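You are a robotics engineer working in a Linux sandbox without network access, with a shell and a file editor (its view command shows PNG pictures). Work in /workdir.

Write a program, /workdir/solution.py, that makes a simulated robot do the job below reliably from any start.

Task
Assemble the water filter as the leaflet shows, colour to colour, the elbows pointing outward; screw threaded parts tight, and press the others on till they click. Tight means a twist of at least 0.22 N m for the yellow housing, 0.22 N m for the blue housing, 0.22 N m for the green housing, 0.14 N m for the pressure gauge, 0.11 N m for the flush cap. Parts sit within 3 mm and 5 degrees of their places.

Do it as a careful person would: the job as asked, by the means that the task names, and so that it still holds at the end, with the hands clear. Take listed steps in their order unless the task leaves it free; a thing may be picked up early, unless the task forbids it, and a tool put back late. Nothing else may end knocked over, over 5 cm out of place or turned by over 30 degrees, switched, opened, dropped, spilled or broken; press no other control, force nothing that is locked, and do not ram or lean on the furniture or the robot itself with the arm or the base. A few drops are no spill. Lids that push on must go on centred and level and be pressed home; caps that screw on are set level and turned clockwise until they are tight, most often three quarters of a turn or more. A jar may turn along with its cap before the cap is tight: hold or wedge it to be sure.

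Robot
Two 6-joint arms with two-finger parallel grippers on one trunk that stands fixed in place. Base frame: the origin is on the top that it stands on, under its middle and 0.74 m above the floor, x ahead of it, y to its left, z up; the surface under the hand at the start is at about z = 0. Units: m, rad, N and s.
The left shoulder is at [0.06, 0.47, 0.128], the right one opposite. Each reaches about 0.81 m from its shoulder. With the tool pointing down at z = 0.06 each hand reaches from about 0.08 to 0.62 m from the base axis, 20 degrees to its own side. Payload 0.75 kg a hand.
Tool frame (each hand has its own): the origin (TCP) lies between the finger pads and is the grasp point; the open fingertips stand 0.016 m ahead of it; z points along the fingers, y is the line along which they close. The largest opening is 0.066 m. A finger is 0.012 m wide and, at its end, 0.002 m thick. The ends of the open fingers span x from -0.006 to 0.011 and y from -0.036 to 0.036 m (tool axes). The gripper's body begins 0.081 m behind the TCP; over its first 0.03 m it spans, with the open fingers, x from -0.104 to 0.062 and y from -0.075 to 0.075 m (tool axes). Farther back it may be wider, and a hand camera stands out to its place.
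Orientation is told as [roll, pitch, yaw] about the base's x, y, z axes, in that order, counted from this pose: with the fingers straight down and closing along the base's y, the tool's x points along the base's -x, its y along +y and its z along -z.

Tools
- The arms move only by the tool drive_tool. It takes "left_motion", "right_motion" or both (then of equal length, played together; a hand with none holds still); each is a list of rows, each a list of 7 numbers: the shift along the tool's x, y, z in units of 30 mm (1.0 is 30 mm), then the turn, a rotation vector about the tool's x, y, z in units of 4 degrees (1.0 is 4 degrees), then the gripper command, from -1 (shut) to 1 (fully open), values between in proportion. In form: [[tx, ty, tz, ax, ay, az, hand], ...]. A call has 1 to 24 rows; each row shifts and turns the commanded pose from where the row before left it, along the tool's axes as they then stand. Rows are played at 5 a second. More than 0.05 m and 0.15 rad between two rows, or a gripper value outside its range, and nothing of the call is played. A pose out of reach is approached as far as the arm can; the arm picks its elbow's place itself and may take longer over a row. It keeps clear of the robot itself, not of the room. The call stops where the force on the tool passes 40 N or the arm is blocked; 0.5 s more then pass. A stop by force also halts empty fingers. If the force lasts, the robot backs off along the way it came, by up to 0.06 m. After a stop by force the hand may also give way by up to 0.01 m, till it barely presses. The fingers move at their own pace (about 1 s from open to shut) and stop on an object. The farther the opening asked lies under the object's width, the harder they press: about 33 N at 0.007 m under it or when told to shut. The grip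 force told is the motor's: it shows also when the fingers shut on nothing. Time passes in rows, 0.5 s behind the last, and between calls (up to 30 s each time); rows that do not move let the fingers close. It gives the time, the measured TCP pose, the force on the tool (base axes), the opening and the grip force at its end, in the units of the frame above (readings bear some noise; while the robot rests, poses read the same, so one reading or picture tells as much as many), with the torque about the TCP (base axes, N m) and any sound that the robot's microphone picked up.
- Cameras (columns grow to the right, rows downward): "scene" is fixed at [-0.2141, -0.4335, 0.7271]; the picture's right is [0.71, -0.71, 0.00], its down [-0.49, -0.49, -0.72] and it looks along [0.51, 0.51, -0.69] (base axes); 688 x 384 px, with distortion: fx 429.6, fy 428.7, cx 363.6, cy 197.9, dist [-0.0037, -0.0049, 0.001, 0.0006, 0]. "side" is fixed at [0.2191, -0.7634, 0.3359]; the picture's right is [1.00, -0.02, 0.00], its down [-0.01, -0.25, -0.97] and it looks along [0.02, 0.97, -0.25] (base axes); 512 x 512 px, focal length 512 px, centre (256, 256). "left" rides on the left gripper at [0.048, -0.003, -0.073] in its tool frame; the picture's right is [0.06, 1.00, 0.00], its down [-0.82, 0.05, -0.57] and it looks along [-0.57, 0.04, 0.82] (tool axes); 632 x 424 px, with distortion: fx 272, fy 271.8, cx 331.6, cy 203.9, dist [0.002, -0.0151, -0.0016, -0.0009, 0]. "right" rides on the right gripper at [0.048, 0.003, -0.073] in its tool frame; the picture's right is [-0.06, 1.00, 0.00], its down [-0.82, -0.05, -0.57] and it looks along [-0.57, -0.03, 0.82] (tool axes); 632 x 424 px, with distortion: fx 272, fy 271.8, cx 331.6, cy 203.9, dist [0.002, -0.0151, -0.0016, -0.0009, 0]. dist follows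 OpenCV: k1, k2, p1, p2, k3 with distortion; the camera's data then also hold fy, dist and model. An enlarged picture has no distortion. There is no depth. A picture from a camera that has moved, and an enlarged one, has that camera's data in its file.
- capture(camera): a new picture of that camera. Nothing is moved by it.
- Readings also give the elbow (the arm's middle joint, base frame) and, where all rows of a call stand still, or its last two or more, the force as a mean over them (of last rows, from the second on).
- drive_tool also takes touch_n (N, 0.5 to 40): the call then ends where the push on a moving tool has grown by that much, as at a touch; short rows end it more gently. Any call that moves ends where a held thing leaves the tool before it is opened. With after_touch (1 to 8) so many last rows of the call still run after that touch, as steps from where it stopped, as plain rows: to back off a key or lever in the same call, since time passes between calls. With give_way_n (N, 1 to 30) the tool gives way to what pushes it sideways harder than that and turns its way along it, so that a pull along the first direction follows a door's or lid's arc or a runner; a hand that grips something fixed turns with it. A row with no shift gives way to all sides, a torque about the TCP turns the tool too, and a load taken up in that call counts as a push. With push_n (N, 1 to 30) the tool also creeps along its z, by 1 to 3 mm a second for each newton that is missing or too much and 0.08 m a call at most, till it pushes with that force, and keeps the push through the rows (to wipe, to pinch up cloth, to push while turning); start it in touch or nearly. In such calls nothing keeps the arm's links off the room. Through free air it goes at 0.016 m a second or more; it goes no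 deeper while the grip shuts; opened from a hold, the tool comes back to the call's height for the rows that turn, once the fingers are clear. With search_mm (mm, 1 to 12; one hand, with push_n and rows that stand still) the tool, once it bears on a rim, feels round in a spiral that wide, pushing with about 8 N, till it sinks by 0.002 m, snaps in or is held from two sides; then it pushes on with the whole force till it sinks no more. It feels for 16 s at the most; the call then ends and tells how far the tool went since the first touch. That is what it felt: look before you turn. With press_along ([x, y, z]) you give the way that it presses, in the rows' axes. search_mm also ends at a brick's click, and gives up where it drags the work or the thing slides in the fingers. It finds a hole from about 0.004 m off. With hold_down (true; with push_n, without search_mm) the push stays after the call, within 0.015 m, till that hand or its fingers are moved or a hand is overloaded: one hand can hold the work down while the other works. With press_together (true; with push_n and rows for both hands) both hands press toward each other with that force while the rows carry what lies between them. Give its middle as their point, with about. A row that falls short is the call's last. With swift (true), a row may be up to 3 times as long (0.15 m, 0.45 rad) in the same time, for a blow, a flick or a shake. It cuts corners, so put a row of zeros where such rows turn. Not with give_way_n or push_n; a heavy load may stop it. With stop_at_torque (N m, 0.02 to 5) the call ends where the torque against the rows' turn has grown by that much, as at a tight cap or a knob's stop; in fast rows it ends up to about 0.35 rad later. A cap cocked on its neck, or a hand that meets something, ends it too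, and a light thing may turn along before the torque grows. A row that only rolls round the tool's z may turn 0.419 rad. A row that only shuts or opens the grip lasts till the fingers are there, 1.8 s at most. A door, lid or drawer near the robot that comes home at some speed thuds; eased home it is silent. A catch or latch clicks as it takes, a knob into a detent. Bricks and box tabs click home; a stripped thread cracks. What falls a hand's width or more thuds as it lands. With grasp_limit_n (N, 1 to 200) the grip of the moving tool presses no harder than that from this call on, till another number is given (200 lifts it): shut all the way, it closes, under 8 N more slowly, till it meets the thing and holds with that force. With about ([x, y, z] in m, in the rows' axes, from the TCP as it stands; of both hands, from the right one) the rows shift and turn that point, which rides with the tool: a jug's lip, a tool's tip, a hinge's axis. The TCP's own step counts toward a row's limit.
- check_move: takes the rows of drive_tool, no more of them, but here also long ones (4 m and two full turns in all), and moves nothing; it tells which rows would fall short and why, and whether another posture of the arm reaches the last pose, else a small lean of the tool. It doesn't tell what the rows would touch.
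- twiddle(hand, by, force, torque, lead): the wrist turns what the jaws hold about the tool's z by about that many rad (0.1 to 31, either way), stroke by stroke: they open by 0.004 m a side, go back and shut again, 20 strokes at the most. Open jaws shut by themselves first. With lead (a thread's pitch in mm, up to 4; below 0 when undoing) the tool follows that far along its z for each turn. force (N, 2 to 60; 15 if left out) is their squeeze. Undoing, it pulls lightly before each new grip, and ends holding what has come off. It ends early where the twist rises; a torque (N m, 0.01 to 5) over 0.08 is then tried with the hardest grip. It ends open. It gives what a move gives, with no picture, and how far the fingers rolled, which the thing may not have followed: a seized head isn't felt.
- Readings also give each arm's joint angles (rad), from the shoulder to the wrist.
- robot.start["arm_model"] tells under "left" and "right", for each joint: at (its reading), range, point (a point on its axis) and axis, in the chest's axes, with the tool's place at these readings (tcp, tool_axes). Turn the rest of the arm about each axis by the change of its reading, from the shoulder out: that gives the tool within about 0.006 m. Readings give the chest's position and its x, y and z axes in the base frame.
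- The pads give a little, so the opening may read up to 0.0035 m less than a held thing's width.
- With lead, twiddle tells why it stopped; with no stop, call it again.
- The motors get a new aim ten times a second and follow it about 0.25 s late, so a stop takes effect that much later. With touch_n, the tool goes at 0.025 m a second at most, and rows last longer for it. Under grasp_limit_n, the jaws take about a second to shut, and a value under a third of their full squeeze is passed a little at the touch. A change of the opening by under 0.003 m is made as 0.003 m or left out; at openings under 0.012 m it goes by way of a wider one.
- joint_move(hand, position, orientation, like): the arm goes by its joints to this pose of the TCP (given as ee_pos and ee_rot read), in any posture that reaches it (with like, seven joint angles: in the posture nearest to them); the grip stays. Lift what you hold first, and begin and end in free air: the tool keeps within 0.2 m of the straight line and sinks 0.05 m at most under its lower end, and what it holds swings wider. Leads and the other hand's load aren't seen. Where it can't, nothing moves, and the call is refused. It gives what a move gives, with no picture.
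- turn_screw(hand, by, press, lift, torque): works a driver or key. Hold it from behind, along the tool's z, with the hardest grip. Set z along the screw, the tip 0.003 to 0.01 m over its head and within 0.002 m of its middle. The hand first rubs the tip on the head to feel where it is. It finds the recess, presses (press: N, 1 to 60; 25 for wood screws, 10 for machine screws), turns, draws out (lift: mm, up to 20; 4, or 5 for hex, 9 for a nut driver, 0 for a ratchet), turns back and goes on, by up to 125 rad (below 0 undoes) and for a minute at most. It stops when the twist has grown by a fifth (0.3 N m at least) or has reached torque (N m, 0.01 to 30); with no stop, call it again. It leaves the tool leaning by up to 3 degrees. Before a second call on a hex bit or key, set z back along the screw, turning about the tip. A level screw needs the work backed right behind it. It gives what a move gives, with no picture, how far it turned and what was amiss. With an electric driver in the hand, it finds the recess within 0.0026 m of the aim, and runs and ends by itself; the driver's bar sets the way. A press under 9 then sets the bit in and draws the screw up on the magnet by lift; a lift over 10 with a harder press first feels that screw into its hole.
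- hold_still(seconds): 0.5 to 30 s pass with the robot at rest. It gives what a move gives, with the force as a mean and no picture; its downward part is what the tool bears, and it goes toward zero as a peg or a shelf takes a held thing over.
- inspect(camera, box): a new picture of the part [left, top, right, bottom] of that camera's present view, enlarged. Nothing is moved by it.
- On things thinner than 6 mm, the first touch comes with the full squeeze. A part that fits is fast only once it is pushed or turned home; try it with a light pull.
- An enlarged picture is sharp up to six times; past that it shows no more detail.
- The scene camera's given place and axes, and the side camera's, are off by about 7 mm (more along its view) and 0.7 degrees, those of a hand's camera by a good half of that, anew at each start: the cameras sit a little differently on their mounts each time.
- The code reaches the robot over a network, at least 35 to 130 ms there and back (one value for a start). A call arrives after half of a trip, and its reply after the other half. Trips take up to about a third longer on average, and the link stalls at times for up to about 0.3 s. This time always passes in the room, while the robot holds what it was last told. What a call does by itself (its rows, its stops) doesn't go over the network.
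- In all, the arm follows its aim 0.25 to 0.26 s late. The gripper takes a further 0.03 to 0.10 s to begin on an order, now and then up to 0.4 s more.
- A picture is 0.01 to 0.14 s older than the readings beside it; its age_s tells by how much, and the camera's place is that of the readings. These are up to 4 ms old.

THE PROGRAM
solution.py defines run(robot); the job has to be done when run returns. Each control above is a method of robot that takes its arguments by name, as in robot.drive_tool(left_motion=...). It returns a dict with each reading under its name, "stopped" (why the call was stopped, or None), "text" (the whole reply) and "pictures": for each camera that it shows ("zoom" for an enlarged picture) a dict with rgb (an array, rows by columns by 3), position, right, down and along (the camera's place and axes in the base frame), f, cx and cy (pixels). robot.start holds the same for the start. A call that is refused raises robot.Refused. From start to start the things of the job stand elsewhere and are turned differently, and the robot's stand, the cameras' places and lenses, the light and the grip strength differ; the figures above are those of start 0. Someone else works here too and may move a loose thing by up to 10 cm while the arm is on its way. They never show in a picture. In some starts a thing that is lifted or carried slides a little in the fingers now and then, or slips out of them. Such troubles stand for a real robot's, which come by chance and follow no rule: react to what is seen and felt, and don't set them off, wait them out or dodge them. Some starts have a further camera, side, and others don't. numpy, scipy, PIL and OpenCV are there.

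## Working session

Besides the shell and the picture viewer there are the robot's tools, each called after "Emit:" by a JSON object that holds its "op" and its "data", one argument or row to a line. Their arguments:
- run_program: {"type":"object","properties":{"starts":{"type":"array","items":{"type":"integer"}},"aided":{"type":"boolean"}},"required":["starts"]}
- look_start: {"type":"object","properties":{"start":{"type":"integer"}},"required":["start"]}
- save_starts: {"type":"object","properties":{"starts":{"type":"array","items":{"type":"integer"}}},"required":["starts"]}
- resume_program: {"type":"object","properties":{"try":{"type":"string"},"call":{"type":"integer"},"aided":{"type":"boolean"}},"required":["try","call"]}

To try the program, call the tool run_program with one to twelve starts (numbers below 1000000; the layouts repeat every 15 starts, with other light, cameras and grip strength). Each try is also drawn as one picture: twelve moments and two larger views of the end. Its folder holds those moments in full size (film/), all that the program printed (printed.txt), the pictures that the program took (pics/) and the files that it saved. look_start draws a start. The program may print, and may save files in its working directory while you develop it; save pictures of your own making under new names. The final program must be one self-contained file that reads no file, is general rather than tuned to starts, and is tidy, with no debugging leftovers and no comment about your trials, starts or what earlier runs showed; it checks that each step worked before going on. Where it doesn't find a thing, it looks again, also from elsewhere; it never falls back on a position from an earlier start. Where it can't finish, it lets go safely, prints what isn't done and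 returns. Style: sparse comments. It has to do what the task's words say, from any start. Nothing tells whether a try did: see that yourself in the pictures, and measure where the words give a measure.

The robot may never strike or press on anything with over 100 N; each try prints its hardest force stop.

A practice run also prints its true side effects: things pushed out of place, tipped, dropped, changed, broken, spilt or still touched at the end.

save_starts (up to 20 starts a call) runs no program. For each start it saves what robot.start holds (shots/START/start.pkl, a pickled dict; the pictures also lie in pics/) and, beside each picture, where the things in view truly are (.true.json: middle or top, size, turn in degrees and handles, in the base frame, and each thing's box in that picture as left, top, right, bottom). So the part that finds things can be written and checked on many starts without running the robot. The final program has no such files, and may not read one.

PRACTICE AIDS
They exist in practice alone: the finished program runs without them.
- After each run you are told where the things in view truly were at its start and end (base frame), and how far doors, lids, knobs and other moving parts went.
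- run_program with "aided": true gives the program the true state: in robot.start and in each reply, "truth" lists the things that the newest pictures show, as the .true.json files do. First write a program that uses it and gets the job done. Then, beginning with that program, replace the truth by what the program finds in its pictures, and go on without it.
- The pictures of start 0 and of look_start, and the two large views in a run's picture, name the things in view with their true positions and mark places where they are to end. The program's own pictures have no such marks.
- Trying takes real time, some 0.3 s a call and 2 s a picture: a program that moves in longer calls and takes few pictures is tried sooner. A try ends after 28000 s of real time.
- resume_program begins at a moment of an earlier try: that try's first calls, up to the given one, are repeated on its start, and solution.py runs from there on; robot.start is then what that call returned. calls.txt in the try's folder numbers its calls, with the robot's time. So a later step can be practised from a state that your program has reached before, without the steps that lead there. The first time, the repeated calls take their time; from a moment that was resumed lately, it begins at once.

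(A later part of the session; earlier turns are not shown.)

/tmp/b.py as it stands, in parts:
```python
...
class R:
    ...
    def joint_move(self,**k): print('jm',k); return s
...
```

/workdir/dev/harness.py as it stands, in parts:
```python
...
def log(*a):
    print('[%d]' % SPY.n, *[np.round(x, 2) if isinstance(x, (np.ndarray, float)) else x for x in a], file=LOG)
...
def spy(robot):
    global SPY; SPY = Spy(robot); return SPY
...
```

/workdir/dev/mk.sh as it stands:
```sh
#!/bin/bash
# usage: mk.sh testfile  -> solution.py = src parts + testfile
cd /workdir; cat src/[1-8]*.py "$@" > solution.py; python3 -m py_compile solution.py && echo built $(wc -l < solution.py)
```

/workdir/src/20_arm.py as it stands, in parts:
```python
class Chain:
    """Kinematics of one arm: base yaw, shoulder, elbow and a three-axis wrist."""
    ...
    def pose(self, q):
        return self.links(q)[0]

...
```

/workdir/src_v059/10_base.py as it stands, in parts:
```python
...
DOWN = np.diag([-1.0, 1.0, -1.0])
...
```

Emit:
{"op": "run_program", "data": {
  "starts": [39],
  "aided": true
}}

```text
start 39: the program ran to its end; ended at 4 s after 4 calls; force stops 0; side effects: none; picture: runs/064_start39/film.png
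truly, at the start (base frame, m): seal ring middle [0.469, 0.162, 0.029], turned -97.0 degrees; seal ring middle [0.459, 0.074, 0.029], turned -97.0 degrees; seal ring middle [0.449, -0.013, 0.029], turned -97.0 degrees; yellow cartridge middle [0.433, 0.334, 0.05], turned -84.0 degrees; yellow housing middle [0.41, -0.27, 0.063], turned -71.0 degrees; vent cap middle [0.137, -0.116, 0.009], turned -97.0 degrees; blue cartridge middle [0.523, 0.296, 0.05], turned -95.0 degrees; blue housing middle [0.423, -0.12, 0.063], turned -73.0 degrees; vent cap middle [0.262, -0.245, 0.009], turned -114.0 degrees; green cartridge middle [0.402, 0.262, 0.05], turned -98.0 degrees; green housing middle [0.324, -0.21, 0.063], turned -106.0 degrees; vent cap middle [0.212, -0.286, 0.009], turned -60.0 degrees; orange elbow middle [0.331, 0.255, 0.019], turned -173.0 degrees; teal elbow middle [0.354, 0.352, 0.019], turned -14.0 degrees; tap grip middle [0.136, 0.164, 0.015], turned -12.0 degrees; pressure gauge middle [0.177, 0.255, 0.016], turned -67.0 degrees
truly, at the end (base frame, m): seal ring middle [0.469, 0.162, 0.029], turned -97.0 degrees; seal ring middle [0.459, 0.074, 0.029], turned -97.0 degrees; seal ring middle [0.449, -0.013, 0.029], turned -97.0 degrees; yellow cartridge middle [0.433, 0.334, 0.05], turned -84.0 degrees; yellow housing middle [0.41, -0.27, 0.063], turned -71.0 degrees; vent cap middle [0.137, -0.116, 0.009], turned -97.0 degrees; blue cartridge middle [0.523, 0.296, 0.05], turned -95.0 degrees; blue housing middle [0.423, -0.12, 0.063], turned -73.0 degrees; vent cap middle [0.262, -0.245, 0.009], turned -114.0 degrees; green cartridge middle [0.402, 0.262, 0.05], turned -98.0 degrees; green housing middle [0.324, -0.21, 0.063], turned -106.0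 degrees; vent cap middle [0.212, -0.286, 0.009], turned -60.0 degrees; orange elbow middle [0.331, 0.255, 0.019], turned -173.0 degrees; teal elbow middle [0.354, 0.352, 0.019], turned -14.0 degrees; tap grip middle [0.136, 0.164, 0.015], turned -12.0 degrees; pressure gauge middle [0.177, 0.255, 0.016], turned -67.0 degrees
```

```bash
cd /workdir; cut -c1-250 runs/$(ls runs | tail -1)/log.txt
```

```text
[1] [1.12 0.59 0.7  0.   1.87 1.12] [1.121, 0.944, 0.0, 0.033, 0.002, 2.21, 1.117] 1.3 [ -7.05 -13.97   1.6 ]
[2] [1.12 0.43 1.   0.   1.73 1.12] [1.121, 0.944, 0.0, 0.033, 0.002, 2.21, 1.117] 2.4 [-20.03 -40.9   -5.27]
[3] [1.12 0.43 1.   0.   1.73 1.12] [1.121, 0.944, 0.0, 0.033, 0.002, 2.21, 1.117] 3.2 [-20.03 -40.9   -5.27]
[4] [1.12 0.21 1.4  0.   1.55 1.12] [1.121, 0.944, 0.0, 0.033, 0.002, 2.21, 1.117] 4.4 [-44.17 -91.01 -26.14]
```

```bash
cd /workdir/dev; cat > e9.py <<'E'
def run(robot):
    r = spy(robot); s = robot.start
    ch = Chain(s['arm_model']['right'], np.array(s['chest position']))
    q = np.array(s['right_joint angles'])[Chain.USED]
    for e, w in ((0.45, 2.17), (0.8, 0)):
        aim = q + (e - q[2]) * np.array([0, -0.6, 1, 0, -0.4, 0]); aim[4] = w or aim[4]; pose = ch.pose(aim)
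        out = r.joint_move(hand='right', position=pose.p.tolist(), orientation=Rotation.from_matrix(pose.R @ DOWN).as_euler('xyz').tolist(), like=np.insert(aim, 2, 0).tolist())
        log(aim, out['right_joint angles'], out['t'], (pose.p - out['right_ee_pos']) * 1000, out['right_ee_pos'])
E
cd ..; dev/mk.sh dev/harness.py dev/exp.py dev/e9.py
```

```text
built 1850
```

Emit:
{"op": "run_program", "data": {
  "starts": [39],
  "aided": true
}}

```text
start 39: the program ran to its end; ended at 2 s after 2 calls; force stops 0; side effects: none; picture: runs/065_start39/film.png
truly, at the start (base frame, m): seal ring middle [0.469, 0.162, 0.029], turned -97.0 degrees; seal ring middle [0.459, 0.074, 0.029], turned -97.0 degrees; seal ring middle [0.449, -0.013, 0.029], turned -97.0 degrees; yellow cartridge middle [0.433, 0.334, 0.05], turned -84.0 degrees; yellow housing middle [0.41, -0.27, 0.063], turned -71.0 degrees; vent cap middle [0.137, -0.116, 0.009], turned -97.0 degrees; blue cartridge middle [0.523, 0.296, 0.05], turned -95.0 degrees; blue housing middle [0.423, -0.12, 0.063], turned -73.0 degrees; vent cap middle [0.262, -0.245, 0.009], turned -114.0 degrees; green cartridge middle [0.402, 0.262, 0.05], turned -98.0 degrees; green housing middle [0.324, -0.21, 0.063], turned -106.0 degrees; vent cap middle [0.212, -0.286, 0.009], turned -60.0 degrees; orange elbow middle [0.331, 0.255, 0.019], turned -173.0 degrees; teal elbow middle [0.354, 0.352, 0.019], turned -14.0 degrees; tap grip middle [0.136, 0.164, 0.015], turned -12.0 degrees; pressure gauge middle [0.177, 0.255, 0.016], turned -67.0 degrees
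truly, at the end (base frame, m): seal ring middle [0.469, 0.162, 0.029], turned -97.0 degrees; seal ring middle [0.459, 0.074, 0.029], turned -97.0 degrees; seal ring middle [0.449, -0.013, 0.029], turned -97.0 degrees; yellow cartridge middle [0.433, 0.334, 0.05], turned -84.0 degrees; yellow housing middle [0.41, -0.27, 0.063], turned -71.0 degrees; vent cap middle [0.137, -0.116, 0.009], turned -97.0 degrees; blue cartridge middle [0.523, 0.296, 0.05], turned -95.0 degrees; blue housing middle [0.423, -0.12, 0.063], turned -73.0 degrees; vent cap middle [0.262, -0.245, 0.009], turned -114.0 degrees; green cartridge middle [0.402, 0.262, 0.05], turned -98.0 degrees; green housing middle [0.324, -0.21, 0.063], turned -106.0 degrees; vent cap middle [0.212, -0.286, 0.009], turned -60.0 degrees; orange elbow middle [0.331, 0.255, 0.019], turned -173.0 degrees; teal elbow middle [0.354, 0.352, 0.019], turned -14.0 degrees; tap grip middle [0.136, 0.164, 0.015], turned -12.0 degrees; pressure gauge middle [0.177, 0.255, 0.016], turned -67.0 degrees
```

```bash
cd /workdir; cut -c1-250 runs/$(ls runs | tail -1)/log.txt
```

```text
[1] [1.12 0.72 0.45 0.   2.17 1.12] [1.121, 0.747, 0.0, 0.461, 0.003, 2.164, 1.115] 1.1 [-1.52 -3.   16.65] [0.2692, -0.0353, 0.2201]
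[2] [1.12 0.51 0.8  0.   1.85 1.12] [1.121, 0.546, 0.0, 0.792, 0.005, 1.862, 1.115] 2.2 [-1.21 -2.79 16.87] [0.2709, -0.0312, 0.2228]
```

```bash
cd /workdir; ls; ls src dev; wc -l src/*.py; cat dev/mk.sh; cat dev/final.py
```

```text
__pycache__
dev
pics
runs
shots
solution.py
src
src_v043
src_v050
src_v059
start0
dev:
base0.py
c1.py
c2.py
c3.py
c4.py
c5.py
c6.py
cal1.py
cal2.py
cal3.py
cal4.py
col1.py
d1.py
d2.py
d3.py
d4.py
dims.py
drops.sh
dry.py
ds.py
e1.py
e10.py
e2.py
e3.py
e4.py
e5.py
e6.py
e7.py
e8.py
e9.py
exp.py
f1.py
f2.py
f3.py
f4.py
f5.py
final.py
final_059.txt
fixstat.py
harness.py
j1.py
j2.py
k1.py
k2.py
kin0.py
last.sh
lf1.py
lf2.py
lib.py
mk.sh
mont.py
off.py
prof.py
r1.py
rep.sh
s1.py
s2.py
s3.py
sc1.py
sc2.py
sc3.py
seg.sh
src_old1
st1.py
st2.py
st3.py
sub.py
sv.py
t1.py
trk.pkl
trk0.py
tv1.py
tv2.py
util.py
vv.py

src:
10_base.py
20_arm.py
30_vision.py
40_parts.py
50_space.py
55_survey.py
60_bench.py
70_plan.py
80_job.py
90_run.py
   96 src/10_base.py
  216 src/20_arm.py
  263 src/30_vision.py
  212 src/40_parts.py
   77 src/50_space.py
   53 src/55_survey.py
  243 src/60_bench.py
  188 src/70_plan.py
  382 src/80_job.py
    8 src/90_run.py
 1738 total
#!/bin/bash
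# usage: mk.sh testfile  -> solution.py = src parts + testfile
cd /workdir; cat src/[1-8]*.py "$@" > solution.py; python3 -m py_compile solution.py && echo built $(wc -l < solution.py)
import glob, re
text = ''.join(open(f).read() for f in sorted(glob.glob('/workdir/src/*.py')))
drop = re.compile(r'^\s*(if (fit|base): )?(log|dbg|dump|save)\(')
text = ''.join(l for l in text.splitlines(True) if not drop.match(l))
assert not re.search(r'\b(log|dbg|dump|save|tr)\(|SPY', text)
compile(text, 'solution.py', 'exec')
open('/workdir/solution.py', 'w').write(text); print('final', text.count('\n'), 'lines; longest', max(map(len, text.splitlines())))
```

```bash
cd /workdir; cat src/10_base.py src/20_arm.py
```

```text
"""Assembles the water filter: seal rings, cartridges, housings, vent caps, gauge and flush cap, tap grip and elbows."""
import cv2
import numpy as np
from scipy.spatial import ConvexHull
from scipy.spatial.transform import Rotation

X, Y, Z = np.eye(3)
DOWN = np.diag([-1.0, 1.0, -1.0])
SIDES = {'left': 1, 'right': -1}
MAX_OPEN = 0.066
TIP = 0.016
PAD = 0.010 * Z


class Trouble(Exception):
    """A step that did not work."""


def norm(v):
    return float(np.linalg.norm(v))


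def first_item(pair):
    return pair[0]


def unit(v):
    return v / np.maximum(np.linalg.norm(v, axis=-1, keepdims=True), 1e-12)


def turn(vector):
    return cv2.Rodrigues(np.asarray(vector, float))[0]


def unturn(matrix):
    return Rotation.from_matrix(matrix).as_rotvec()


def wrap(angle, period=2 * np.pi):
    return (angle + period / 2) % period - period / 2


def heading(angle):
    angle = np.asarray(angle, float)
    return np.stack([np.cos(angle), np.sin(angle), 0 * angle], -1)


def bearing(v):
    return float(np.arctan2(v[1], v[0]))


def lattice(xs, ys, zs):
    return np.stack(np.meshgrid(xs, ys, zs, indexing='ij'), -1).reshape(-1, 3).astype(float)


def circles(radius, heights, count=14):
    return np.concatenate([radius * heading(np.arange(count) * 2 * np.pi / count) + Z * z for z in heights])


class Pose:
    """A rigid frame: position p, axes in the columns of R."""

    def __init__(self, p=(0, 0, 0), R=np.eye(3)):
        self.p, self.R = np.array(p, float), np.array(R, float)

    def __matmul__(self, other):
        return Pose(self(other.p), self.R @ other.R)

    def __call__(self, points):
        return np.asarray(points, float) @ self.R.T + self.p

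    @property
    def inv(self):
        return Pose(-self.R.T @ self.p, self.R.T)

    @property
    def tilt(self):
        return float(np.arccos(np.clip(self.R[2, 2], -1, 1)))

    def moved(self, shift):
        return Pose(self.p + shift, self.R)

    def nudged(self, twist):
        return Pose(self.p + twist[:3], turn(twist[3:]) @ self.R)

    def minus(self, other):
        return np.r_[self.p - other.p, unturn(self.R @ other.R.T)]

    def spun(self, centre, vector):
        spin = turn(vector)
        return Pose(centre + spin @ (self.p - centre), spin @ self.R)


def tool_axes(yaw, lean=0.0):
    """Fingers down, the camera's far side toward yaw; lean swings the fingertips that way."""
    return turn(Z * yaw) @ turn(-Y * lean) @ DOWN


class Chain:
    """Kinematics of one arm: base yaw, shoulder, elbow and a three-axis wrist."""
    USED = [0, 1, 3, 4, 5, 6]

    def __init__(self, model, chest):
        points = np.array(model['point'])[self.USED] + chest
        upper = points[2] - points[1]
        self.shoulder, self.range = points[1], np.array(model['range'])[self.USED]
        self.spin = np.sign(model['axis'][0][2])
        self.upper, self.fore, self.hand = norm(upper), norm(points[4] - points[2]), norm(model['tcp'] + chest - points[4])
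        self.bend = np.arctan2(upper @ heading(self.spin * model['at'][0]), upper[2]) - model['at'][1]

    def links(self, q):
        """The tool's pose, each joint's axis and a point on it."""
        base = turn(Z * self.spin * q[0])
        fore = base @ turn(Y * (q[1] + q[2]))
        roll = fore @ turn(Z * self.spin * q[3])
        hand = roll @ turn(Y * q[4]) @ turn(Z * self.spin * q[5])
        elbow = self.shoulder + self.upper * base @ [np.sin(q[1] + self.bend), 0, np.cos(q[1] + self.bend)]
        wrist = elbow + self.fore * fore[:, 2]
        axes = [self.spin * Z, base[:, 1], base[:, 1], self.spin * fore[:, 2], roll[:, 1], self.spin * hand[:, 2]]
        return Pose(wrist + self.hand * hand[:, 2], hand), np.array(axes), np.array([self.shoulder] * 2 + [elbow] + [wrist] * 3)

    def pose(self, q):
        return self.links(q)[0]

    def jacobian(self, q, point=None):
        tool, axes, points = self.links(q)
        return np.r_[np.cross(axes, (tool.p if point is None else point) - points).T, axes.T]

    def solve(self, goal):
        span = goal.p - self.hand * goal.R[:, 2] - self.shoulder
        fold = np.arccos(np.clip((span @ span - self.upper ** 2 - self.fore ** 2) / (2 * self.upper * self.fore), -1, 1))
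        pitch = np.arctan2(norm(span[:2]), span[2]) - np.arctan2(self.fore * np.sin(fold), self.upper + self.fore * np.cos(fold))
        M = (turn(Z * bearing(span)) @ turn(Y * (pitch + fold))).T @ goal.R
        return np.array([self.spin * bearing(span), pitch - self.bend, fold + self.bend, self.spin * np.arctan2(M[1, 2], M[0, 2]),
                         np.arccos(np.clip(M[2, 2], -1, 1)), self.spin * np.arctan2(M[2, 1], -M[2, 0])])

    def stretch(self, q):
        return self.upper * np.sin(q[1] + self.bend) + self.fore * np.sin(q[1] + q[2])

    def slack(self, q):
        """How far the joints are from their stops and from singular postures."""
        return min((q - self.range[:, 0]).min() - 0.1, (self.range[:, 1] - q).min() - 0.1, q[2] - 0.55, q[4] - 0.3, 4 * (self.stretch(q) - 0.08))


class Arm:
    """Drives one hand to true poses, allowing for joint offsets, sag and friction."""
    FRICTION = np.array([2.5, 13, 7, 3, 3.3, 2.8]) * 1e-3
    STIFFNESS = np.array([43, 265, 227, 10, 37, 10.0])

    def __init__(self, robot, side):
        self.robot, self.side, self.sign = robot, side, SIDES[side]
        self.chain = Chain(robot.start['arm_model'][side], np.array(robot.start['chest position']))
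        self.offsets = np.zeros(6)
        self.mount = None
        self.fix = np.zeros(6)
        self.width, self.heard = MAX_OPEN, ''
        self.read(robot.start)
        self.leads = np.array([-self.FRICTION, self.FRICTION])
        self.reset_aim()

    def read(self, reply):
        self.reply = reply
        self.told = Pose(reply[self.side + '_ee_pos'], Rotation.from_euler('xyz', reply[self.side + '_ee_rot']).as_matrix() @ DOWN)
        self.q = self.chain.solve(self.told)
        self.opening = reply[self.side + '_opening']
        self.heard += str(reply.get('heard', ''))

    def tool_at(self, q):
        return self.chain.pose(q + self.offsets).nudged(self.fix)

    def joints_for(self, goal):
        return self.chain.solve(goal.nudged(-self.fix)) - self.offsets

    @property
    def tool(self):
        return self.tool_at(self.q)

    @property
    def force(self):
        return np.array(self.reply.get(self.side + '_mean force', self.reply[self.side + '_ft_force']))

    def sag(self, q):
        return np.array([0, -0.06 * self.chain.stretch(q), 0, 0, 0, 0])

    def row(self, shift=(0, 0, 0), spin=(0, 0, 0)):
        grip = np.clip(2 * self.width / MAX_OPEN - 1, -1, 1)
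        return [float(v) for v in (*np.divide(shift, 0.03), *np.degrees(spin) / 4, grip)]

    def command(self, aims, rest=0, **options):
        """Sends the joints' aims as rows; False if the arm fell short or stopped at a torque."""
        rows, last = [], self.chain.pose(self.aim)
        for aim in aims:
            step = last.inv @ self.chain.pose(aim)
            count = 1 + int(max(norm(step.p) / 0.045, norm(unturn(step.R)) / 0.14))
            for part in np.linspace(self.aim, aim, count + 1)[1:]:
                step, last = last.inv @ self.chain.pose(part), self.chain.pose(part)
                rows.append(self.row(step.p, unturn(step.R)))
            self.aim = aim
        rows += [self.row()] * rest
        for i in range(0, len(rows), 24):
            reply = self.robot.drive_tool(**{self.side + '_motion': rows[i:i + 24]}, **options)
            self.read(reply)
            if reply['stopped'] or 'out of reach' in reply['text']:
                self.reset_aim()
                if reply['stopped'] and 'torque grew' not in reply['stopped']:
                    raise Trouble('the hand was stopped')
                return False
        return True

    def allows(self, pose):
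        """Whether the robot comes down to a pose, with a little to spare, or stops short of its own body."""
        pose = pose.moved(0.002 * (unit((self.chain.shoulder - pose.p) * [1, 1, 0]) - Z))
        high, low = self.joints_for(Pose((*pose.p[:2], 0.17), pose.R)), self.joints_for(pose)
        poses = [self.chain.pose(q) for q in (*np.linspace(self.aim, high, 5), low + self.sag(low) + self.leads.mean(0))]
        steps = [a.inv @ b for a, b in zip(poses, poses[1:])]
        rows = [self.row(step.p, unturn(step.R)) for step in steps]
        return 'fall short' not in self.robot.check_move(**{self.side + '_motion': rows})['text']

    def reset_aim(self):
        """Rows are relative, so the commanded pose is set anew wherever it is not known."""
        self.aim = self.q + self.sag(self.q) + self.leads.mean(0)
        if self.aim[2] < 0.4:
            # An all but straight elbow has to be bent firmly, or it may fold the wrong way.
            self.aim += (0.7 - self.aim[2]) * np.array([0, -0.5, 1, 0, -0.5, 0])
        pose = self.chain.pose(self.aim)
        angles = Rotation.from_matrix(pose.R @ DOWN).as_euler('xyz')
        self.read(self.robot.joint_move(hand=self.side, position=pose.p.tolist(), orientation=angles.tolist(),
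                                        like=np.insert(self.aim, 2, 0).tolist()))

    def follow(self, way, touching=False, **options):
        """Runs the joints through the given places, each led by its friction and sag."""
        aims, last, run = [], self.q, np.zeros(6)
        lead = np.clip(self.aim - self.q - self.sag(self.q), *self.leads)
        for q in way:
            step, last = q - last, q
            run = np.where(step * run < 0, step, run + step)
            lead = np.where(np.abs(step) > 3e-4, np.where(step > 0, self.leads[1], self.leads[0]), lead)
            aims.append(q + self.sag(q) + lead)
        if not self.command(aims, **options):
            return False
        if not touching and self.chain.stretch(last) > 0.15:
            short = last - self.q
            self.leads += short * np.where(np.abs(short) > 0.012, 0.8, np.clip(np.abs(run) / 0.02, 0, 0.4))
            self.leads[(run > 0).astype(int), np.arange(6)] += 0.15 * np.clip(short, -0.004, 0.004) * (np.abs(run) > 0.02)
        return True

    def give(self, q, point):
        """How far to aim the joints beyond their places for each newton that a point of the tool is to press down."""
        return -self.chain.jacobian(q, self.chain.pose(q)(point))[2] / self.STIFFNESS

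    def push(self, q, point, force):
        lead = self.give(q, point)
        sliding = np.clip(lead / 2e-4, -1, 1) * np.diff(self.leads, axis=0)[0] / 2
        return self.command([q + self.sag(q) + self.leads.mean(0) + sliding + lead * force], rest=2)

    def relax(self):
        self.command([self.q + self.sag(self.q) + self.leads.mean(0)])

    def line(self, goal, pace=0.025, start=None):
        start = start or self.tool
        gap = goal.minus(start)
        count = int(np.ceil(max(1, norm(gap[:3]) / pace, norm(gap[3:]) / 0.1)))
        return [self.joints_for(start.nudged(gap * part)) for part in np.linspace(0, 1, count + 1)[1:]]

    def swing(self, start, end):
        """A way that is straight in the joints."""
        count = 1 + int(np.abs(end - start).max() / 0.11)
        while True:
            way = np.linspace(start, end, count + 1)
            poses = [self.chain.pose(q) for q in way]
            longest = max(max(norm(a.p - b.p) / 0.033, norm(a.R - b.R) / 0.16) for a, b in zip(poses, poses[1:]))
            if longest <= 1:
                return list(way[1:])
            count = int(count * longest) + 1

    def within_reach(self, pose, pivot):
        """Leans a pose about a point until the arm reaches it; None if it never does."""
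        axis = unit(np.cross(pose.p - self.chain.shoulder, Z))
        for angle in np.arange(0, 0.9, 0.06):
            leaning = pose.spun(pivot, axis * angle)
            if self.chain.slack(self.joints_for(leaning)) > 0:
                return leaning
        return None

    def move(self, goal, pace=0.025, **options):
        self.follow(self.line(goal, pace), **options)

    def lower(self, goal, point, tolerance=0.0006, rise=0.01):
        """Comes down to a pose, each joint from the same side, until a point of the tool is on it."""
        q = self.joints_for(goal)
        up = self.joints_for(goal.moved(Z * rise)) - q
        up = np.copysign(np.maximum(np.abs(up), rise * np.array([0.9, 1.2, 1.2, 1.5, 1.5, 1.2])), np.where(np.abs(up) < 1e-3, 1, up))
        for attempt in range(6):
            if not self.follow(self.line(self.tool_at(q + up), 0.012) + [q + up * part for part in (1, 0.6, 0.25, 0)], touching=True):
                up = up / 3
                continue
            miss = goal(point) - self.tool(point)
            log('      lower', miss * 1000, (q - self.q) * 1000)
            if norm(miss[:2]) < tolerance * (1 + 0.15 * attempt) and abs(miss[2]) < 0.001 + tolerance:
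                return True
            self.leads += np.clip(q - self.q, -0.008, 0.008) * (0.5 if attempt else 0.9)
        return False

    @property
    def twist(self):
        """The clockwise torque that the hand puts on what it holds."""
        return self.reply[self.side + '_torque'][2]

    def jaws(self, width, limit=200, wait=1):
        self.width = width
        self.read(self.robot.drive_tool(**{self.side + '_motion': [self.row()] * wait}, grasp_limit_n=limit))
        return self.opening
```

```bash
cd /workdir; cat src/50_space.py src/55_survey.py src/60_bench.py
```

```text
def hide_fingers(view, arm):
    for finger in finger_points(arm.opening):
        for section in (0, 4, 8):
            view.hide(arm.tool(finger[section:section + 8]))


def solid(pose, low, high, radius=0.0):
    """A box between two corners, swollen sideways by a radius."""
    return pose @ Pose(np.add(low, high) / 2), np.subtract(high, low) / 2, radius


def post(pose, radius, low, high):
    return solid(pose, (0, 0, low), (0, 0, high), radius)


PALM = np.concatenate([lattice((-0.02, 0, 0.02), np.linspace(-0.076, 0.076, 15), [-0.081]),
                       lattice((-0.02, 0.02), (-0.076, -0.055, 0.055, 0.076), [-0.098]),
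                       lattice((-0.035, 0.035), np.linspace(-0.035, 0.035, 5), [-0.094]),
                       lattice((0.04, 0.062), np.linspace(-0.02, 0.02, 4), (-0.074, -0.097)),
                       lattice(np.linspace(-0.117, -0.045, 7), (-0.026, -0.009, 0.009, 0.026), [-0.102]),
                       lattice([-0.12], (-0.026, 0, 0.026), (-0.125, -0.15)), circles(0.04, (-0.12, -0.15, -0.18, -0.21), 10)])


def hand_points(opening):
    """The hand's surface in the tool's frame; the last eight points are the fingertips."""
    sections = np.array([finger.reshape(4, 4, 3) for finger in finger_points(opening)]).transpose(1, 0, 2, 3).reshape(4, 8, 3)
    edges = [np.linspace(sections[i], sections[i - 1], 3, endpoint=False).reshape(-1, 3) for i in (3, 2, 1)]
    return np.concatenate([PALM, *edges, sections[0]])


class Space:
    """Obstacles. Fingertips may come close to the first few, which things stand on."""

    def __init__(self, floors, others):
        frames, self.halves, self.radii = zip(*floors, *others)
        self.axes = np.concatenate([f.R for f in frames], 1)
        self.origins = np.concatenate([f.p @ f.R for f in frames])
        self.floors = len(floors)

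    def gaps(self, points):
        x, y, z = (np.abs(points @ self.axes - self.origins).reshape(len(points), -1, 3) - self.halves).transpose(2, 0, 1)
        side = np.hypot(np.maximum(x, 0), np.maximum(y, 0)) + np.minimum(np.maximum(x, y), 0) - self.radii
        return np.hypot(np.maximum(side, 0), np.maximum(z, 0)) + np.minimum(np.maximum(side, z), 0)

    def clearance(self, tool, points):
        gaps = self.gaps(tool(points))
        gaps[-24:, :self.floors] += 0.012
        return gaps.min()

    def route(self, arm, goal, points):
        """Joint places to a pose by the lowest way that is clear."""
        start, best = arm.tool, (-1, None)
        ends = [self.clearance(pose, points) for pose in (start, goal)]
        for level, back in [(level, back) for level in (0, 0.12, 0.17, 0.21, 0.25, 0.29, 0.33) for back in (0, 0.08)]:
            first, last = [arm.within_reach(Pose((*p.p[:2], level), p.R), np.r_[p.p[:2], level]) if level > p.p[2] else p for p in (start, goal)]
            if first is None or last is None:
                continue
            stops = [arm.joints_for(first), arm.joints_for(last)]
            if back:
                middle = arm.tool_at(np.mean(stops, 0))
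                stops.insert(1, arm.joints_for(middle.moved(back * unit(arm.chain.shoulder * [0, 1, 0] + 0.2 * X - middle.p * [1, 1, 0]))))
            way = arm.line(first) if level > start.p[2] else []
            way += [q for a, b in zip([(way or [arm.q])[-1]] + stops[1:], stops[1:]) for q in arm.swing(a, b)]
            way += arm.line(goal, start=last) if level > goal.p[2] else []
            if min(arm.chain.slack(q) for q in way) < min(-0.09, arm.chain.slack(arm.q) - 0.03):
                continue
            poses = [arm.tool_at(q) for q in way]
            wanted = [min(0.022, *(gap + 0.25 * norm((pose.p - end.p)[:2]) - 0.002 for gap, end in zip(ends, (start, goal)))) for pose in poses]
            spare = min(self.clearance(pose, points) - gap for pose, gap in zip(poses, wanted))
            if spare >= 0:
                return way
            best = max(best, (spare, way), key=lambda option: option[0])
        if best[0] < -0.012:
            raise Trouble('no clear way')
        return best[1]


class Survey:
    """Several views laid over each other on level planes, where a part shows as its cross-section."""
    CELL = 0.002
    XS, YS = np.arange(-0.02, 0.76, CELL), np.arange(-0.56, 0.62, CELL)
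    GRID = lattice(XS, YS, [0]).reshape(len(XS), len(YS), 3)

    def __init__(self, views):
        self.views = views

    def footprint(self, boxes, margin=0.0):
        cells = np.zeros(self.GRID.shape[:2], bool)
        for box in boxes:
            cells |= Space([], [box]).gaps(self.GRID.reshape(-1, 3) + Z * box[0].p[2]).reshape(cells.shape) < margin
        return cells

    def plane(self, colour, height):
        total, weights = 0, 1.0
        for view in self.views:
            corner = self.GRID[0, 0] + Z * height - view.pose.p
            H = view.pose.R.T @ np.array([Y * self.CELL, X * self.CELL, corner]).T
            H[:2] = view.focal[:, None] * H[:2] + view.centre[:, None] * H[2]
            layers = np.dstack([view.classes[colour], np.uint8(255 * (1 - view.hidden))])
            seen = cv2.warpPerspective(layers, H, self.GRID.shape[1::-1], flags=cv2.WARP_INVERSE_MAP | cv2.INTER_LINEAR)
            x, y = self.XS[:, None] - view.pose.p[0], self.YS - view.pose.p[1]
            ahead = x * view.pose.R[0, 2] + y * view.pose.R[1, 2] + corner[2] * view.pose.R[2, 2] > 0
            weight = ahead * (seen[..., 1] > 250) / (x ** 2 + y ** 2 + corner[2] ** 2) ** 2
            total, weights = total + weight * seen[..., 0], weights + weight
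        return np.float32(total / weights / 255)

    def matches(self, colour, height, inside, span, yaws, cells):
        """The places and turns that fit a cross-section, best first, with their scores."""
        plane, steps = self.plane(colour, height), np.arange(-int(span / self.CELL) - 6, int(span / self.CELL) + 7) * self.CELL
        patch, scores = lattice(steps, steps, [0]).reshape(len(steps), -1, 3), []
        for yaw in yaws:
            core = np.uint8(inside(patch @ turn(Z * yaw)))
            gap = cv2.distanceTransform(1 - core, cv2.DIST_L2, 3)
            rim = (gap > 1.5) & (gap < 5)
            scores.append(cv2.filter2D(plane, -1, np.float32(core / core.sum() - rim / rim.sum())))
        score, which, found = np.max(scores, 0) * cells, np.argmax(scores, 0), []
        for _ in range(3):
            cell = np.unravel_index(score.argmax(), score.shape)
            found.append((float(score[cell]), Pose(self.GRID[cell], turn(Z * yaws[which[cell]]))))
            cv2.circle(score, (int(cell[1]), int(cell[0])), int(span / self.CELL), 0, -1)
        return found

    def places(self, shape, rest, floor, cells):
        """Where a part may be resting in a given way."""
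        level = rest(shape.middle)[2] if rest.tilt else shape.level
        found = self.matches(shape.colour, floor + level, lambda points: shape.contains(rest.inv(points + Z * level)),
                             max(shape.span, shape.height / 2 * np.sin(rest.tilt)), shape.turns(rest, np.pi / 18), cells)
        return [(score, pose.moved(Z * floor), rest) for score, pose in found]


class Bench:
    """What is known of the work place, and the looking that keeps it so."""
    SIGHT = unit(np.array([0, -0.3, 1]))
    BEARINGS = [(0, 0.2, 0.26), (1.3, 0.1, 0.2), (0.6, 0.55, 0.18), (0, 0, 0.17), (-0.6, 0.55, 0.18), (-1.3, 0.1, 0.2), (-0.5, -0.2, 0.24)]
    SIGHTS = [(0.12, 0.12, 0, 0), (0.3, 0.2, 0, -0.2), (0.36, 0.02, 0, 0.1), (0.5, 0.14, 0, 0.1), (0.6, 0.05, 0.5, 0.5), (0.48, 0.36, 0, 0),
              (0.36, 0.3, 1.2, 0), (0.26, 0.38, 0, -0.2), (0.12, 0.3, 0, -0.2), (0.2, 0.25, -1.2, 0)]

    def __init__(self, robot, names):
        self.robot = robot
        self.arms = [Arm(robot, side) for side in SIDES]
        for arm in self.arms:
            arm.mount = arm.told.inv @ View(robot.start['pictures'][arm.side]).pose
            arm.white = None
        self.calibration = Calibration(self.arms)
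        self.parts, self.leaflet, self.rack = [Part(name) for name in names], None, None
        self.rounds, self.surveyed, self.mishaps = -1, False, []

    @property
    def manifold(self):
        return self.calibration.manifold

    def body(self):
        """The mast and the arms' feet, with most of the margin that the robot keeps to them."""
        feet = [post(Pose(arm.chain.shoulder * [1, 1, 0]), radius, 0, top) for arm in self.arms for radius, top in ((0.098, 0.078), (0.058, 0.135))]
        return [post(Pose(X * 0.012, turn(-Y * 0.3)), 0.02, 0, 0.8), post(Pose(), 0.04, 0, 0.07), *feet]

    def deck(self):
        return solid(self.manifold, (-0.098, -0.152, 0), (0.046, 0.152, DECK))

    def shelf(self):
        return solid(self.rack, (-0.135, -0.026, 0), (0.135, 0.026, RACK))

    def space(self, without=()):
        floors = [solid(Pose(), (-1, -1, -0.1), (1, 1, 0))]
        others = self.body()
        if not self.surveyed:
            others.append(solid(Pose(), (-1, -1, 0), (1, 1, 0.135)))
        if self.manifold:
            floors.append(self.deck())
            floors += [post(self.manifold @ Pose((*place, DECK)), 0.022, 0, NECK) for place in NECKS.values()]
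            floors += [post(self.manifold @ Pose((*place, DECK)), 0.004, 0, 0.013) for place in PORTS.values()]
        if self.rack:
            floors.append(self.shelf())
        if self.leaflet:
            others.append(solid(self.leaflet @ Pose(R=turn(Y * np.pi / 6)), (0, -0.22, 0), (0.15, 0.22, 0.3)))
        for part in self.parts:
            if part.pose and part not in without:
                (floors if part.seat or part.shape is RING else others).extend(part.solids)
        return Space(floors, others)

    def on_rack(self, pose):
        return bool(self.rack) and (np.abs(self.rack.inv(pose.p) - Z * RACK) < (0.14, 0.03, 0.012)).all()

    def travel(self, arm, goal, without=(), load=np.zeros((0, 3))):
        for _ in range(4):
            near = norm(goal.p - arm.tool.p) < 0.012 and norm(goal.R - arm.tool.R) < 0.1
            arm.follow(arm.line(goal) if near else self.space(without).route(arm, goal, np.r_[load, hand_points(max(arm.width, arm.opening))]))
            if norm(goal.p - arm.tool.p) < 0.004:
                return
        if norm(goal.p - arm.tool.p) > 0.008:
            raise Trouble('the hand does not get there')

    def park(self, arm):
        home = Pose(arm.chain.shoulder + [0.24, 0.02 * arm.sign, 0.17], DOWN)
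        if norm(home.p - arm.tool.p) > 0.03:
            self.travel(arm, home)

    def use(self, arm):
        for other in self.arms:
            if other is not arm:
                self.park(other)

    def viewpoint(self, arm, target, yaw, lean, height):
        """A pose at about that height from which the hand's camera sees the target; yaw counts from the arm's direction."""
        R = tool_axes(bearing(target - arm.chain.shoulder) + yaw, lean)
        for raised in height + np.arange(0, 0.2, 0.02):
            sight = R @ arm.mount.R @ self.SIGHT
            camera = R @ arm.mount.p
            pose = arm.within_reach(Pose(target + sight * (raised + camera[2] - target[2]) / sight[2] - camera, R), target)
            if pose and arm.chain.stretch(arm.joints_for(pose)) > 0.11 and self.space().clearance(pose, hand_points(MAX_OPEN)) > 0.025:
                return pose
        return None

    def picture(self, arm, subject=None):
        """The fingers are masked, except where they serve as the backdrop of a coloured part between them."""
        view = View(self.robot.capture(camera=arm.side)['pictures'][arm.side], arm.white)
        view.pose = arm.tool @ arm.mount
        if not subject or subject.shape.colour in ('black', 'grey', 'plain'):
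            hide_fingers(view, arm)
        return view

    def calibrate(self, arm, view, guess):
        balance_on_deck(view, guess)
        fit = Fit(view, lambda eye: DISCS, guess, [0.01] * 3 + [0.05] * 3, (10, 5, 2, 2), view.pose.p)
        if fit.count < 90 or fit.share < 0.5:
            return False
        arm.white, camera = view.white, fit.pose.inv @ view.pose
        self.calibration.add(arm, camera, fit.information)
        view.pose = self.manifold @ camera
        return True

    def look(self, arm, target, yaw, lean, height):
        """A picture of a place; None where the hand can't get in front of it."""
        pose = self.viewpoint(arm, np.array(target), yaw * arm.sign, lean, height)
        if pose:
            self.travel(arm, pose)
            return self.picture(arm)
        return None

    def overviews(self):
        for name in ('scene', 'side'):
            if name in self.robot.start['pictures']:
                yield View(self.robot.capture(camera=name)['pictures'][name])
        for arm in self.arms:
            for x, y in ((0.28, 0.03), (0.16, 0.1), (0.42, 0.1), (0.3, 0.22)):
                yield self.look(arm, (x, y * arm.sign, DECK), 0, 0, 0.27)
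            self.park(arm)

    def start_up(self):
        if self.rounds >= 0:
            return
        for arm in self.arms:
            self.park(arm)
        found = next(filter(None, map(search_manifold, filter(None, self.overviews()))), None)
        if not found:
            raise Trouble('the manifold was not found')
        self.calibration.manifold = Pose(found.p * [1, 1, 0], turn(Z * bearing(found.R[:, 0])))
        for arm in self.arms:
            self.use(arm)
            known = 0
            for yaw, lean, height in self.BEARINGS * 2:
                view = known < len(self.BEARINGS) and self.look(arm, self.manifold((-0.03, 0.04 * arm.sign, DECK)), yaw, lean, height)
                guess = view and (self.manifold if known >= 2 else search_manifold(view))
                known += bool(guess) and self.calibrate(arm, view, guess)
            if known < 4:
                raise Trouble(f'the {arm.side} camera does not make out the manifold')

    def survey(self):
        """Looks over the whole table with both hands and finds the loose parts anew."""
        self.rounds += 1
        views, self.surveyed = [], False
        for arm in self.arms:
            self.use(arm)
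            arm.fix = np.zeros(6)
            for x, y, yaw, lean in self.SIGHTS:
                views.append(self.look(arm, (x, y * arm.sign, 0.03), yaw + 0.3 * np.sin(2.2 * self.rounds), lean, 0.25))
        survey = Survey([view for view in views if view])
        self.follow_manifold(survey)
        table = ~survey.footprint([*self.body(), self.deck()], 0.004)
        self.find_leaflet(survey, table)
        if self.leaflet:
            table &= ~survey.footprint([solid(self.leaflet, (0, -0.215, 0), (0.3, 0.215, 0))], 0.004)
        self.find_standing(survey, table)
        self.surveyed = True
        for part in self.parts:
            if not part.pose:
                self.find_stray(part, survey, table)

    def follow_manifold(self, survey):
        """Finds the manifold anew and, if it has moved, takes the parts on it along."""
        def white(points):
            gaps = Space([], [self.deck(), *(post(self.manifold @ Pose((*place, 0)), 0.034, 0, DECK) for place in NECKS.values())])
            inside = gaps.gaps(self.manifold(points.reshape(-1, 3) + Z * 0.01)) < 0
            return (inside.sum(1) == 1).reshape(points.shape[:2])

        near = np.linalg.norm((survey.GRID - self.manifold.p)[..., :2], axis=-1) < 0.13
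        rough = survey.matches('plain', DECK, white, 0.19, bearing(self.manifold.R[:, 0]) + np.arange(-0.8, 0.81, 0.04), near)[0][1]
        trials = [[Fit(view, lambda eye: DISCS, guess, [0.006, 0.006, 1e-4, 1e-4, 1e-4, 0.04]) for view in survey.views]
                  for guess in (self.manifold, rough.moved(Z * self.manifold.p[2]))]
        fits = [fit for fit in max(trials, key=lambda fits: sum(fit.count for fit in fits)) if fit.count > 60 and fit.share > 0.3]
        shift = np.median([fit.pose.minus(self.manifold) for fit in fits], 0) if len(fits) > 2 else np.zeros(6)
        log('manifold', shift * 1000, len(fits), rough.minus(self.manifold) * 1000)
        if norm(shift[:2]) + 0.12 * abs(shift[5]) > 0.0025:
            moved = self.manifold.nudged(shift) @ self.manifold.inv
            self.calibration.manifold = moved @ self.manifold
            for part in self.parts:
                if part.seat or part.threaded:
                    part.pose = moved @ part.pose

    def find_leaflet(self, survey, table):
        if not self.leaflet:
            score, foot = survey.matches('plain', 0.002, lambda points: (np.abs(points - X * 0.03) < (0.03, 0.21, 1)).all(-1), 0.23,
                                         np.arange(-0.6, 0.61, 0.03), table & (survey.GRID[..., 0] > self.manifold.p[0]))[0]
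            log('leaflet', score, foot.p, bearing(foot.R[:, 0]))
            self.leaflet = foot if score > 0.25 else None

    def find_standing(self, survey, table):
        """Finds the parts as they were laid out; later on, forgets those that have left their places."""
        cells = table.copy()
        for part in self.parts:
            if part.seat or self.rounds and not part.pose:
                continue
            shape, known = part.shape, part.pose
            near = np.linalg.norm((survey.GRID - known.p)[..., :2], axis=-1) < 0.007 if known else cells
            score, pose, _ = survey.places(shape, Pose(), part.floor if known else RACK * (shape is RING), near)[0]
            log('found', part.name, score, pose.p * 1000)
            part.pose = known or pose if score > (0.27 if shape is RING else 0.45) and (known or pose).tilt < 0.1 else None
            part.threaded &= bool(part.pose)
            if part.pose:
                cells &= ~survey.footprint(part.solids, 0.004)
        rings = np.array([part.pose.p for part in self.parts if part.shape is RING and part.pose and not part.seat])
        if not self.rounds and len(rings) > 1:
            middle = rings.mean(0)
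            self.rack = Pose(middle * [1, 1, 0], turn(Z * bearing(np.linalg.svd(rings - middle)[2][0])))

    def find_stray(self, part, survey, table):
        """Looks for a part in any posture on the table, the rack, the manifold and the housings."""
        shape = part.shape
        others = [other for other in self.parts if other.pose and (not other.seat or other.shape.colour == shape.colour and other.shape.height >= shape.height)]
        free = ~survey.footprint([box for other in others for box in other.solids], 0.002)
        tops = [self.deck(), *([self.shelf()] if self.rack else []), *(p.solids[0] for p in self.parts if p.seat and p.shape.height > 0.12)]
        floors = [(0, table)] + [(frame.p[2] + half[2], survey.footprint([(frame, half, radius)])) for frame, half, radius in tops]
        floors += [(RACK, table)] * (shape is RING)
        found = [place for floor, cells in floors for rest in shape.rests for place in survey.places(shape, rest, floor, cells & free)]
        for _ in range(4):
            score, spot, rest = max(found, key=first_item, default=(0, None, None))
            log('stray', part.name, score, spot and spot.p * 1000)
            if score < 0.3:
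                break
            part.pose = spot @ rest
            if self.study(part, spot):
                return
            found = [place for place in found if norm(place[1].p - spot.p) > 0.02]
        part.pose = None

    def study(self, part, spot):
        """Makes out from close by how a part rests at a spot; False if it isn't there."""
        shape, arm = part.shape, min(self.arms, key=lambda arm: norm(arm.chain.shoulder - spot.p))
        self.use(arm)
        sights = ((0, 0.5), (1.4, 0.45), (2.4, 0.2), (0, -0.2), (-1.4, 0.45))
        views = [view for view in (self.look(arm, part.middle, yaw, lean, spot.p[2] + 0.07 + shape.height / 2) for yaw, lean in sights) if view]
        spread = [0.005, 0.005, 0.005, 0.2, 0.2, 1e-4] if shape is RING else [0.005, 0.005, 0.001, 1e-4, 1e-4, 0.25]
        guesses = [spot @ Pose(R=turn(Z * yaw)) @ rest for rest in shape.rests for yaw in shape.turns(rest, np.pi / 6)]
        trials = [[Fit(view, shape, guess, spread, (10, 5, 2), guess(shape.middle)) for view in views] for guess in guesses]
        fits = sorted(max(trials, key=lambda fits: sum(fit.count * fit.share for fit in fits)), key=lambda fit: -fit.count * fit.share)
        log('study', [(f.count, round(f.share, 2)) for f in fits], fits and fits[0].pose(shape.middle) * 1000, fits and np.degrees(fits[0].pose.tilt), tr(part.name))
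        dump('study%d' % SPY.n, views)
        if len(fits) < 2 or fits[1].share < 0.4 or fits[1].count < 25:
            return False
        part.pose = fits[0].pose
        return True
```

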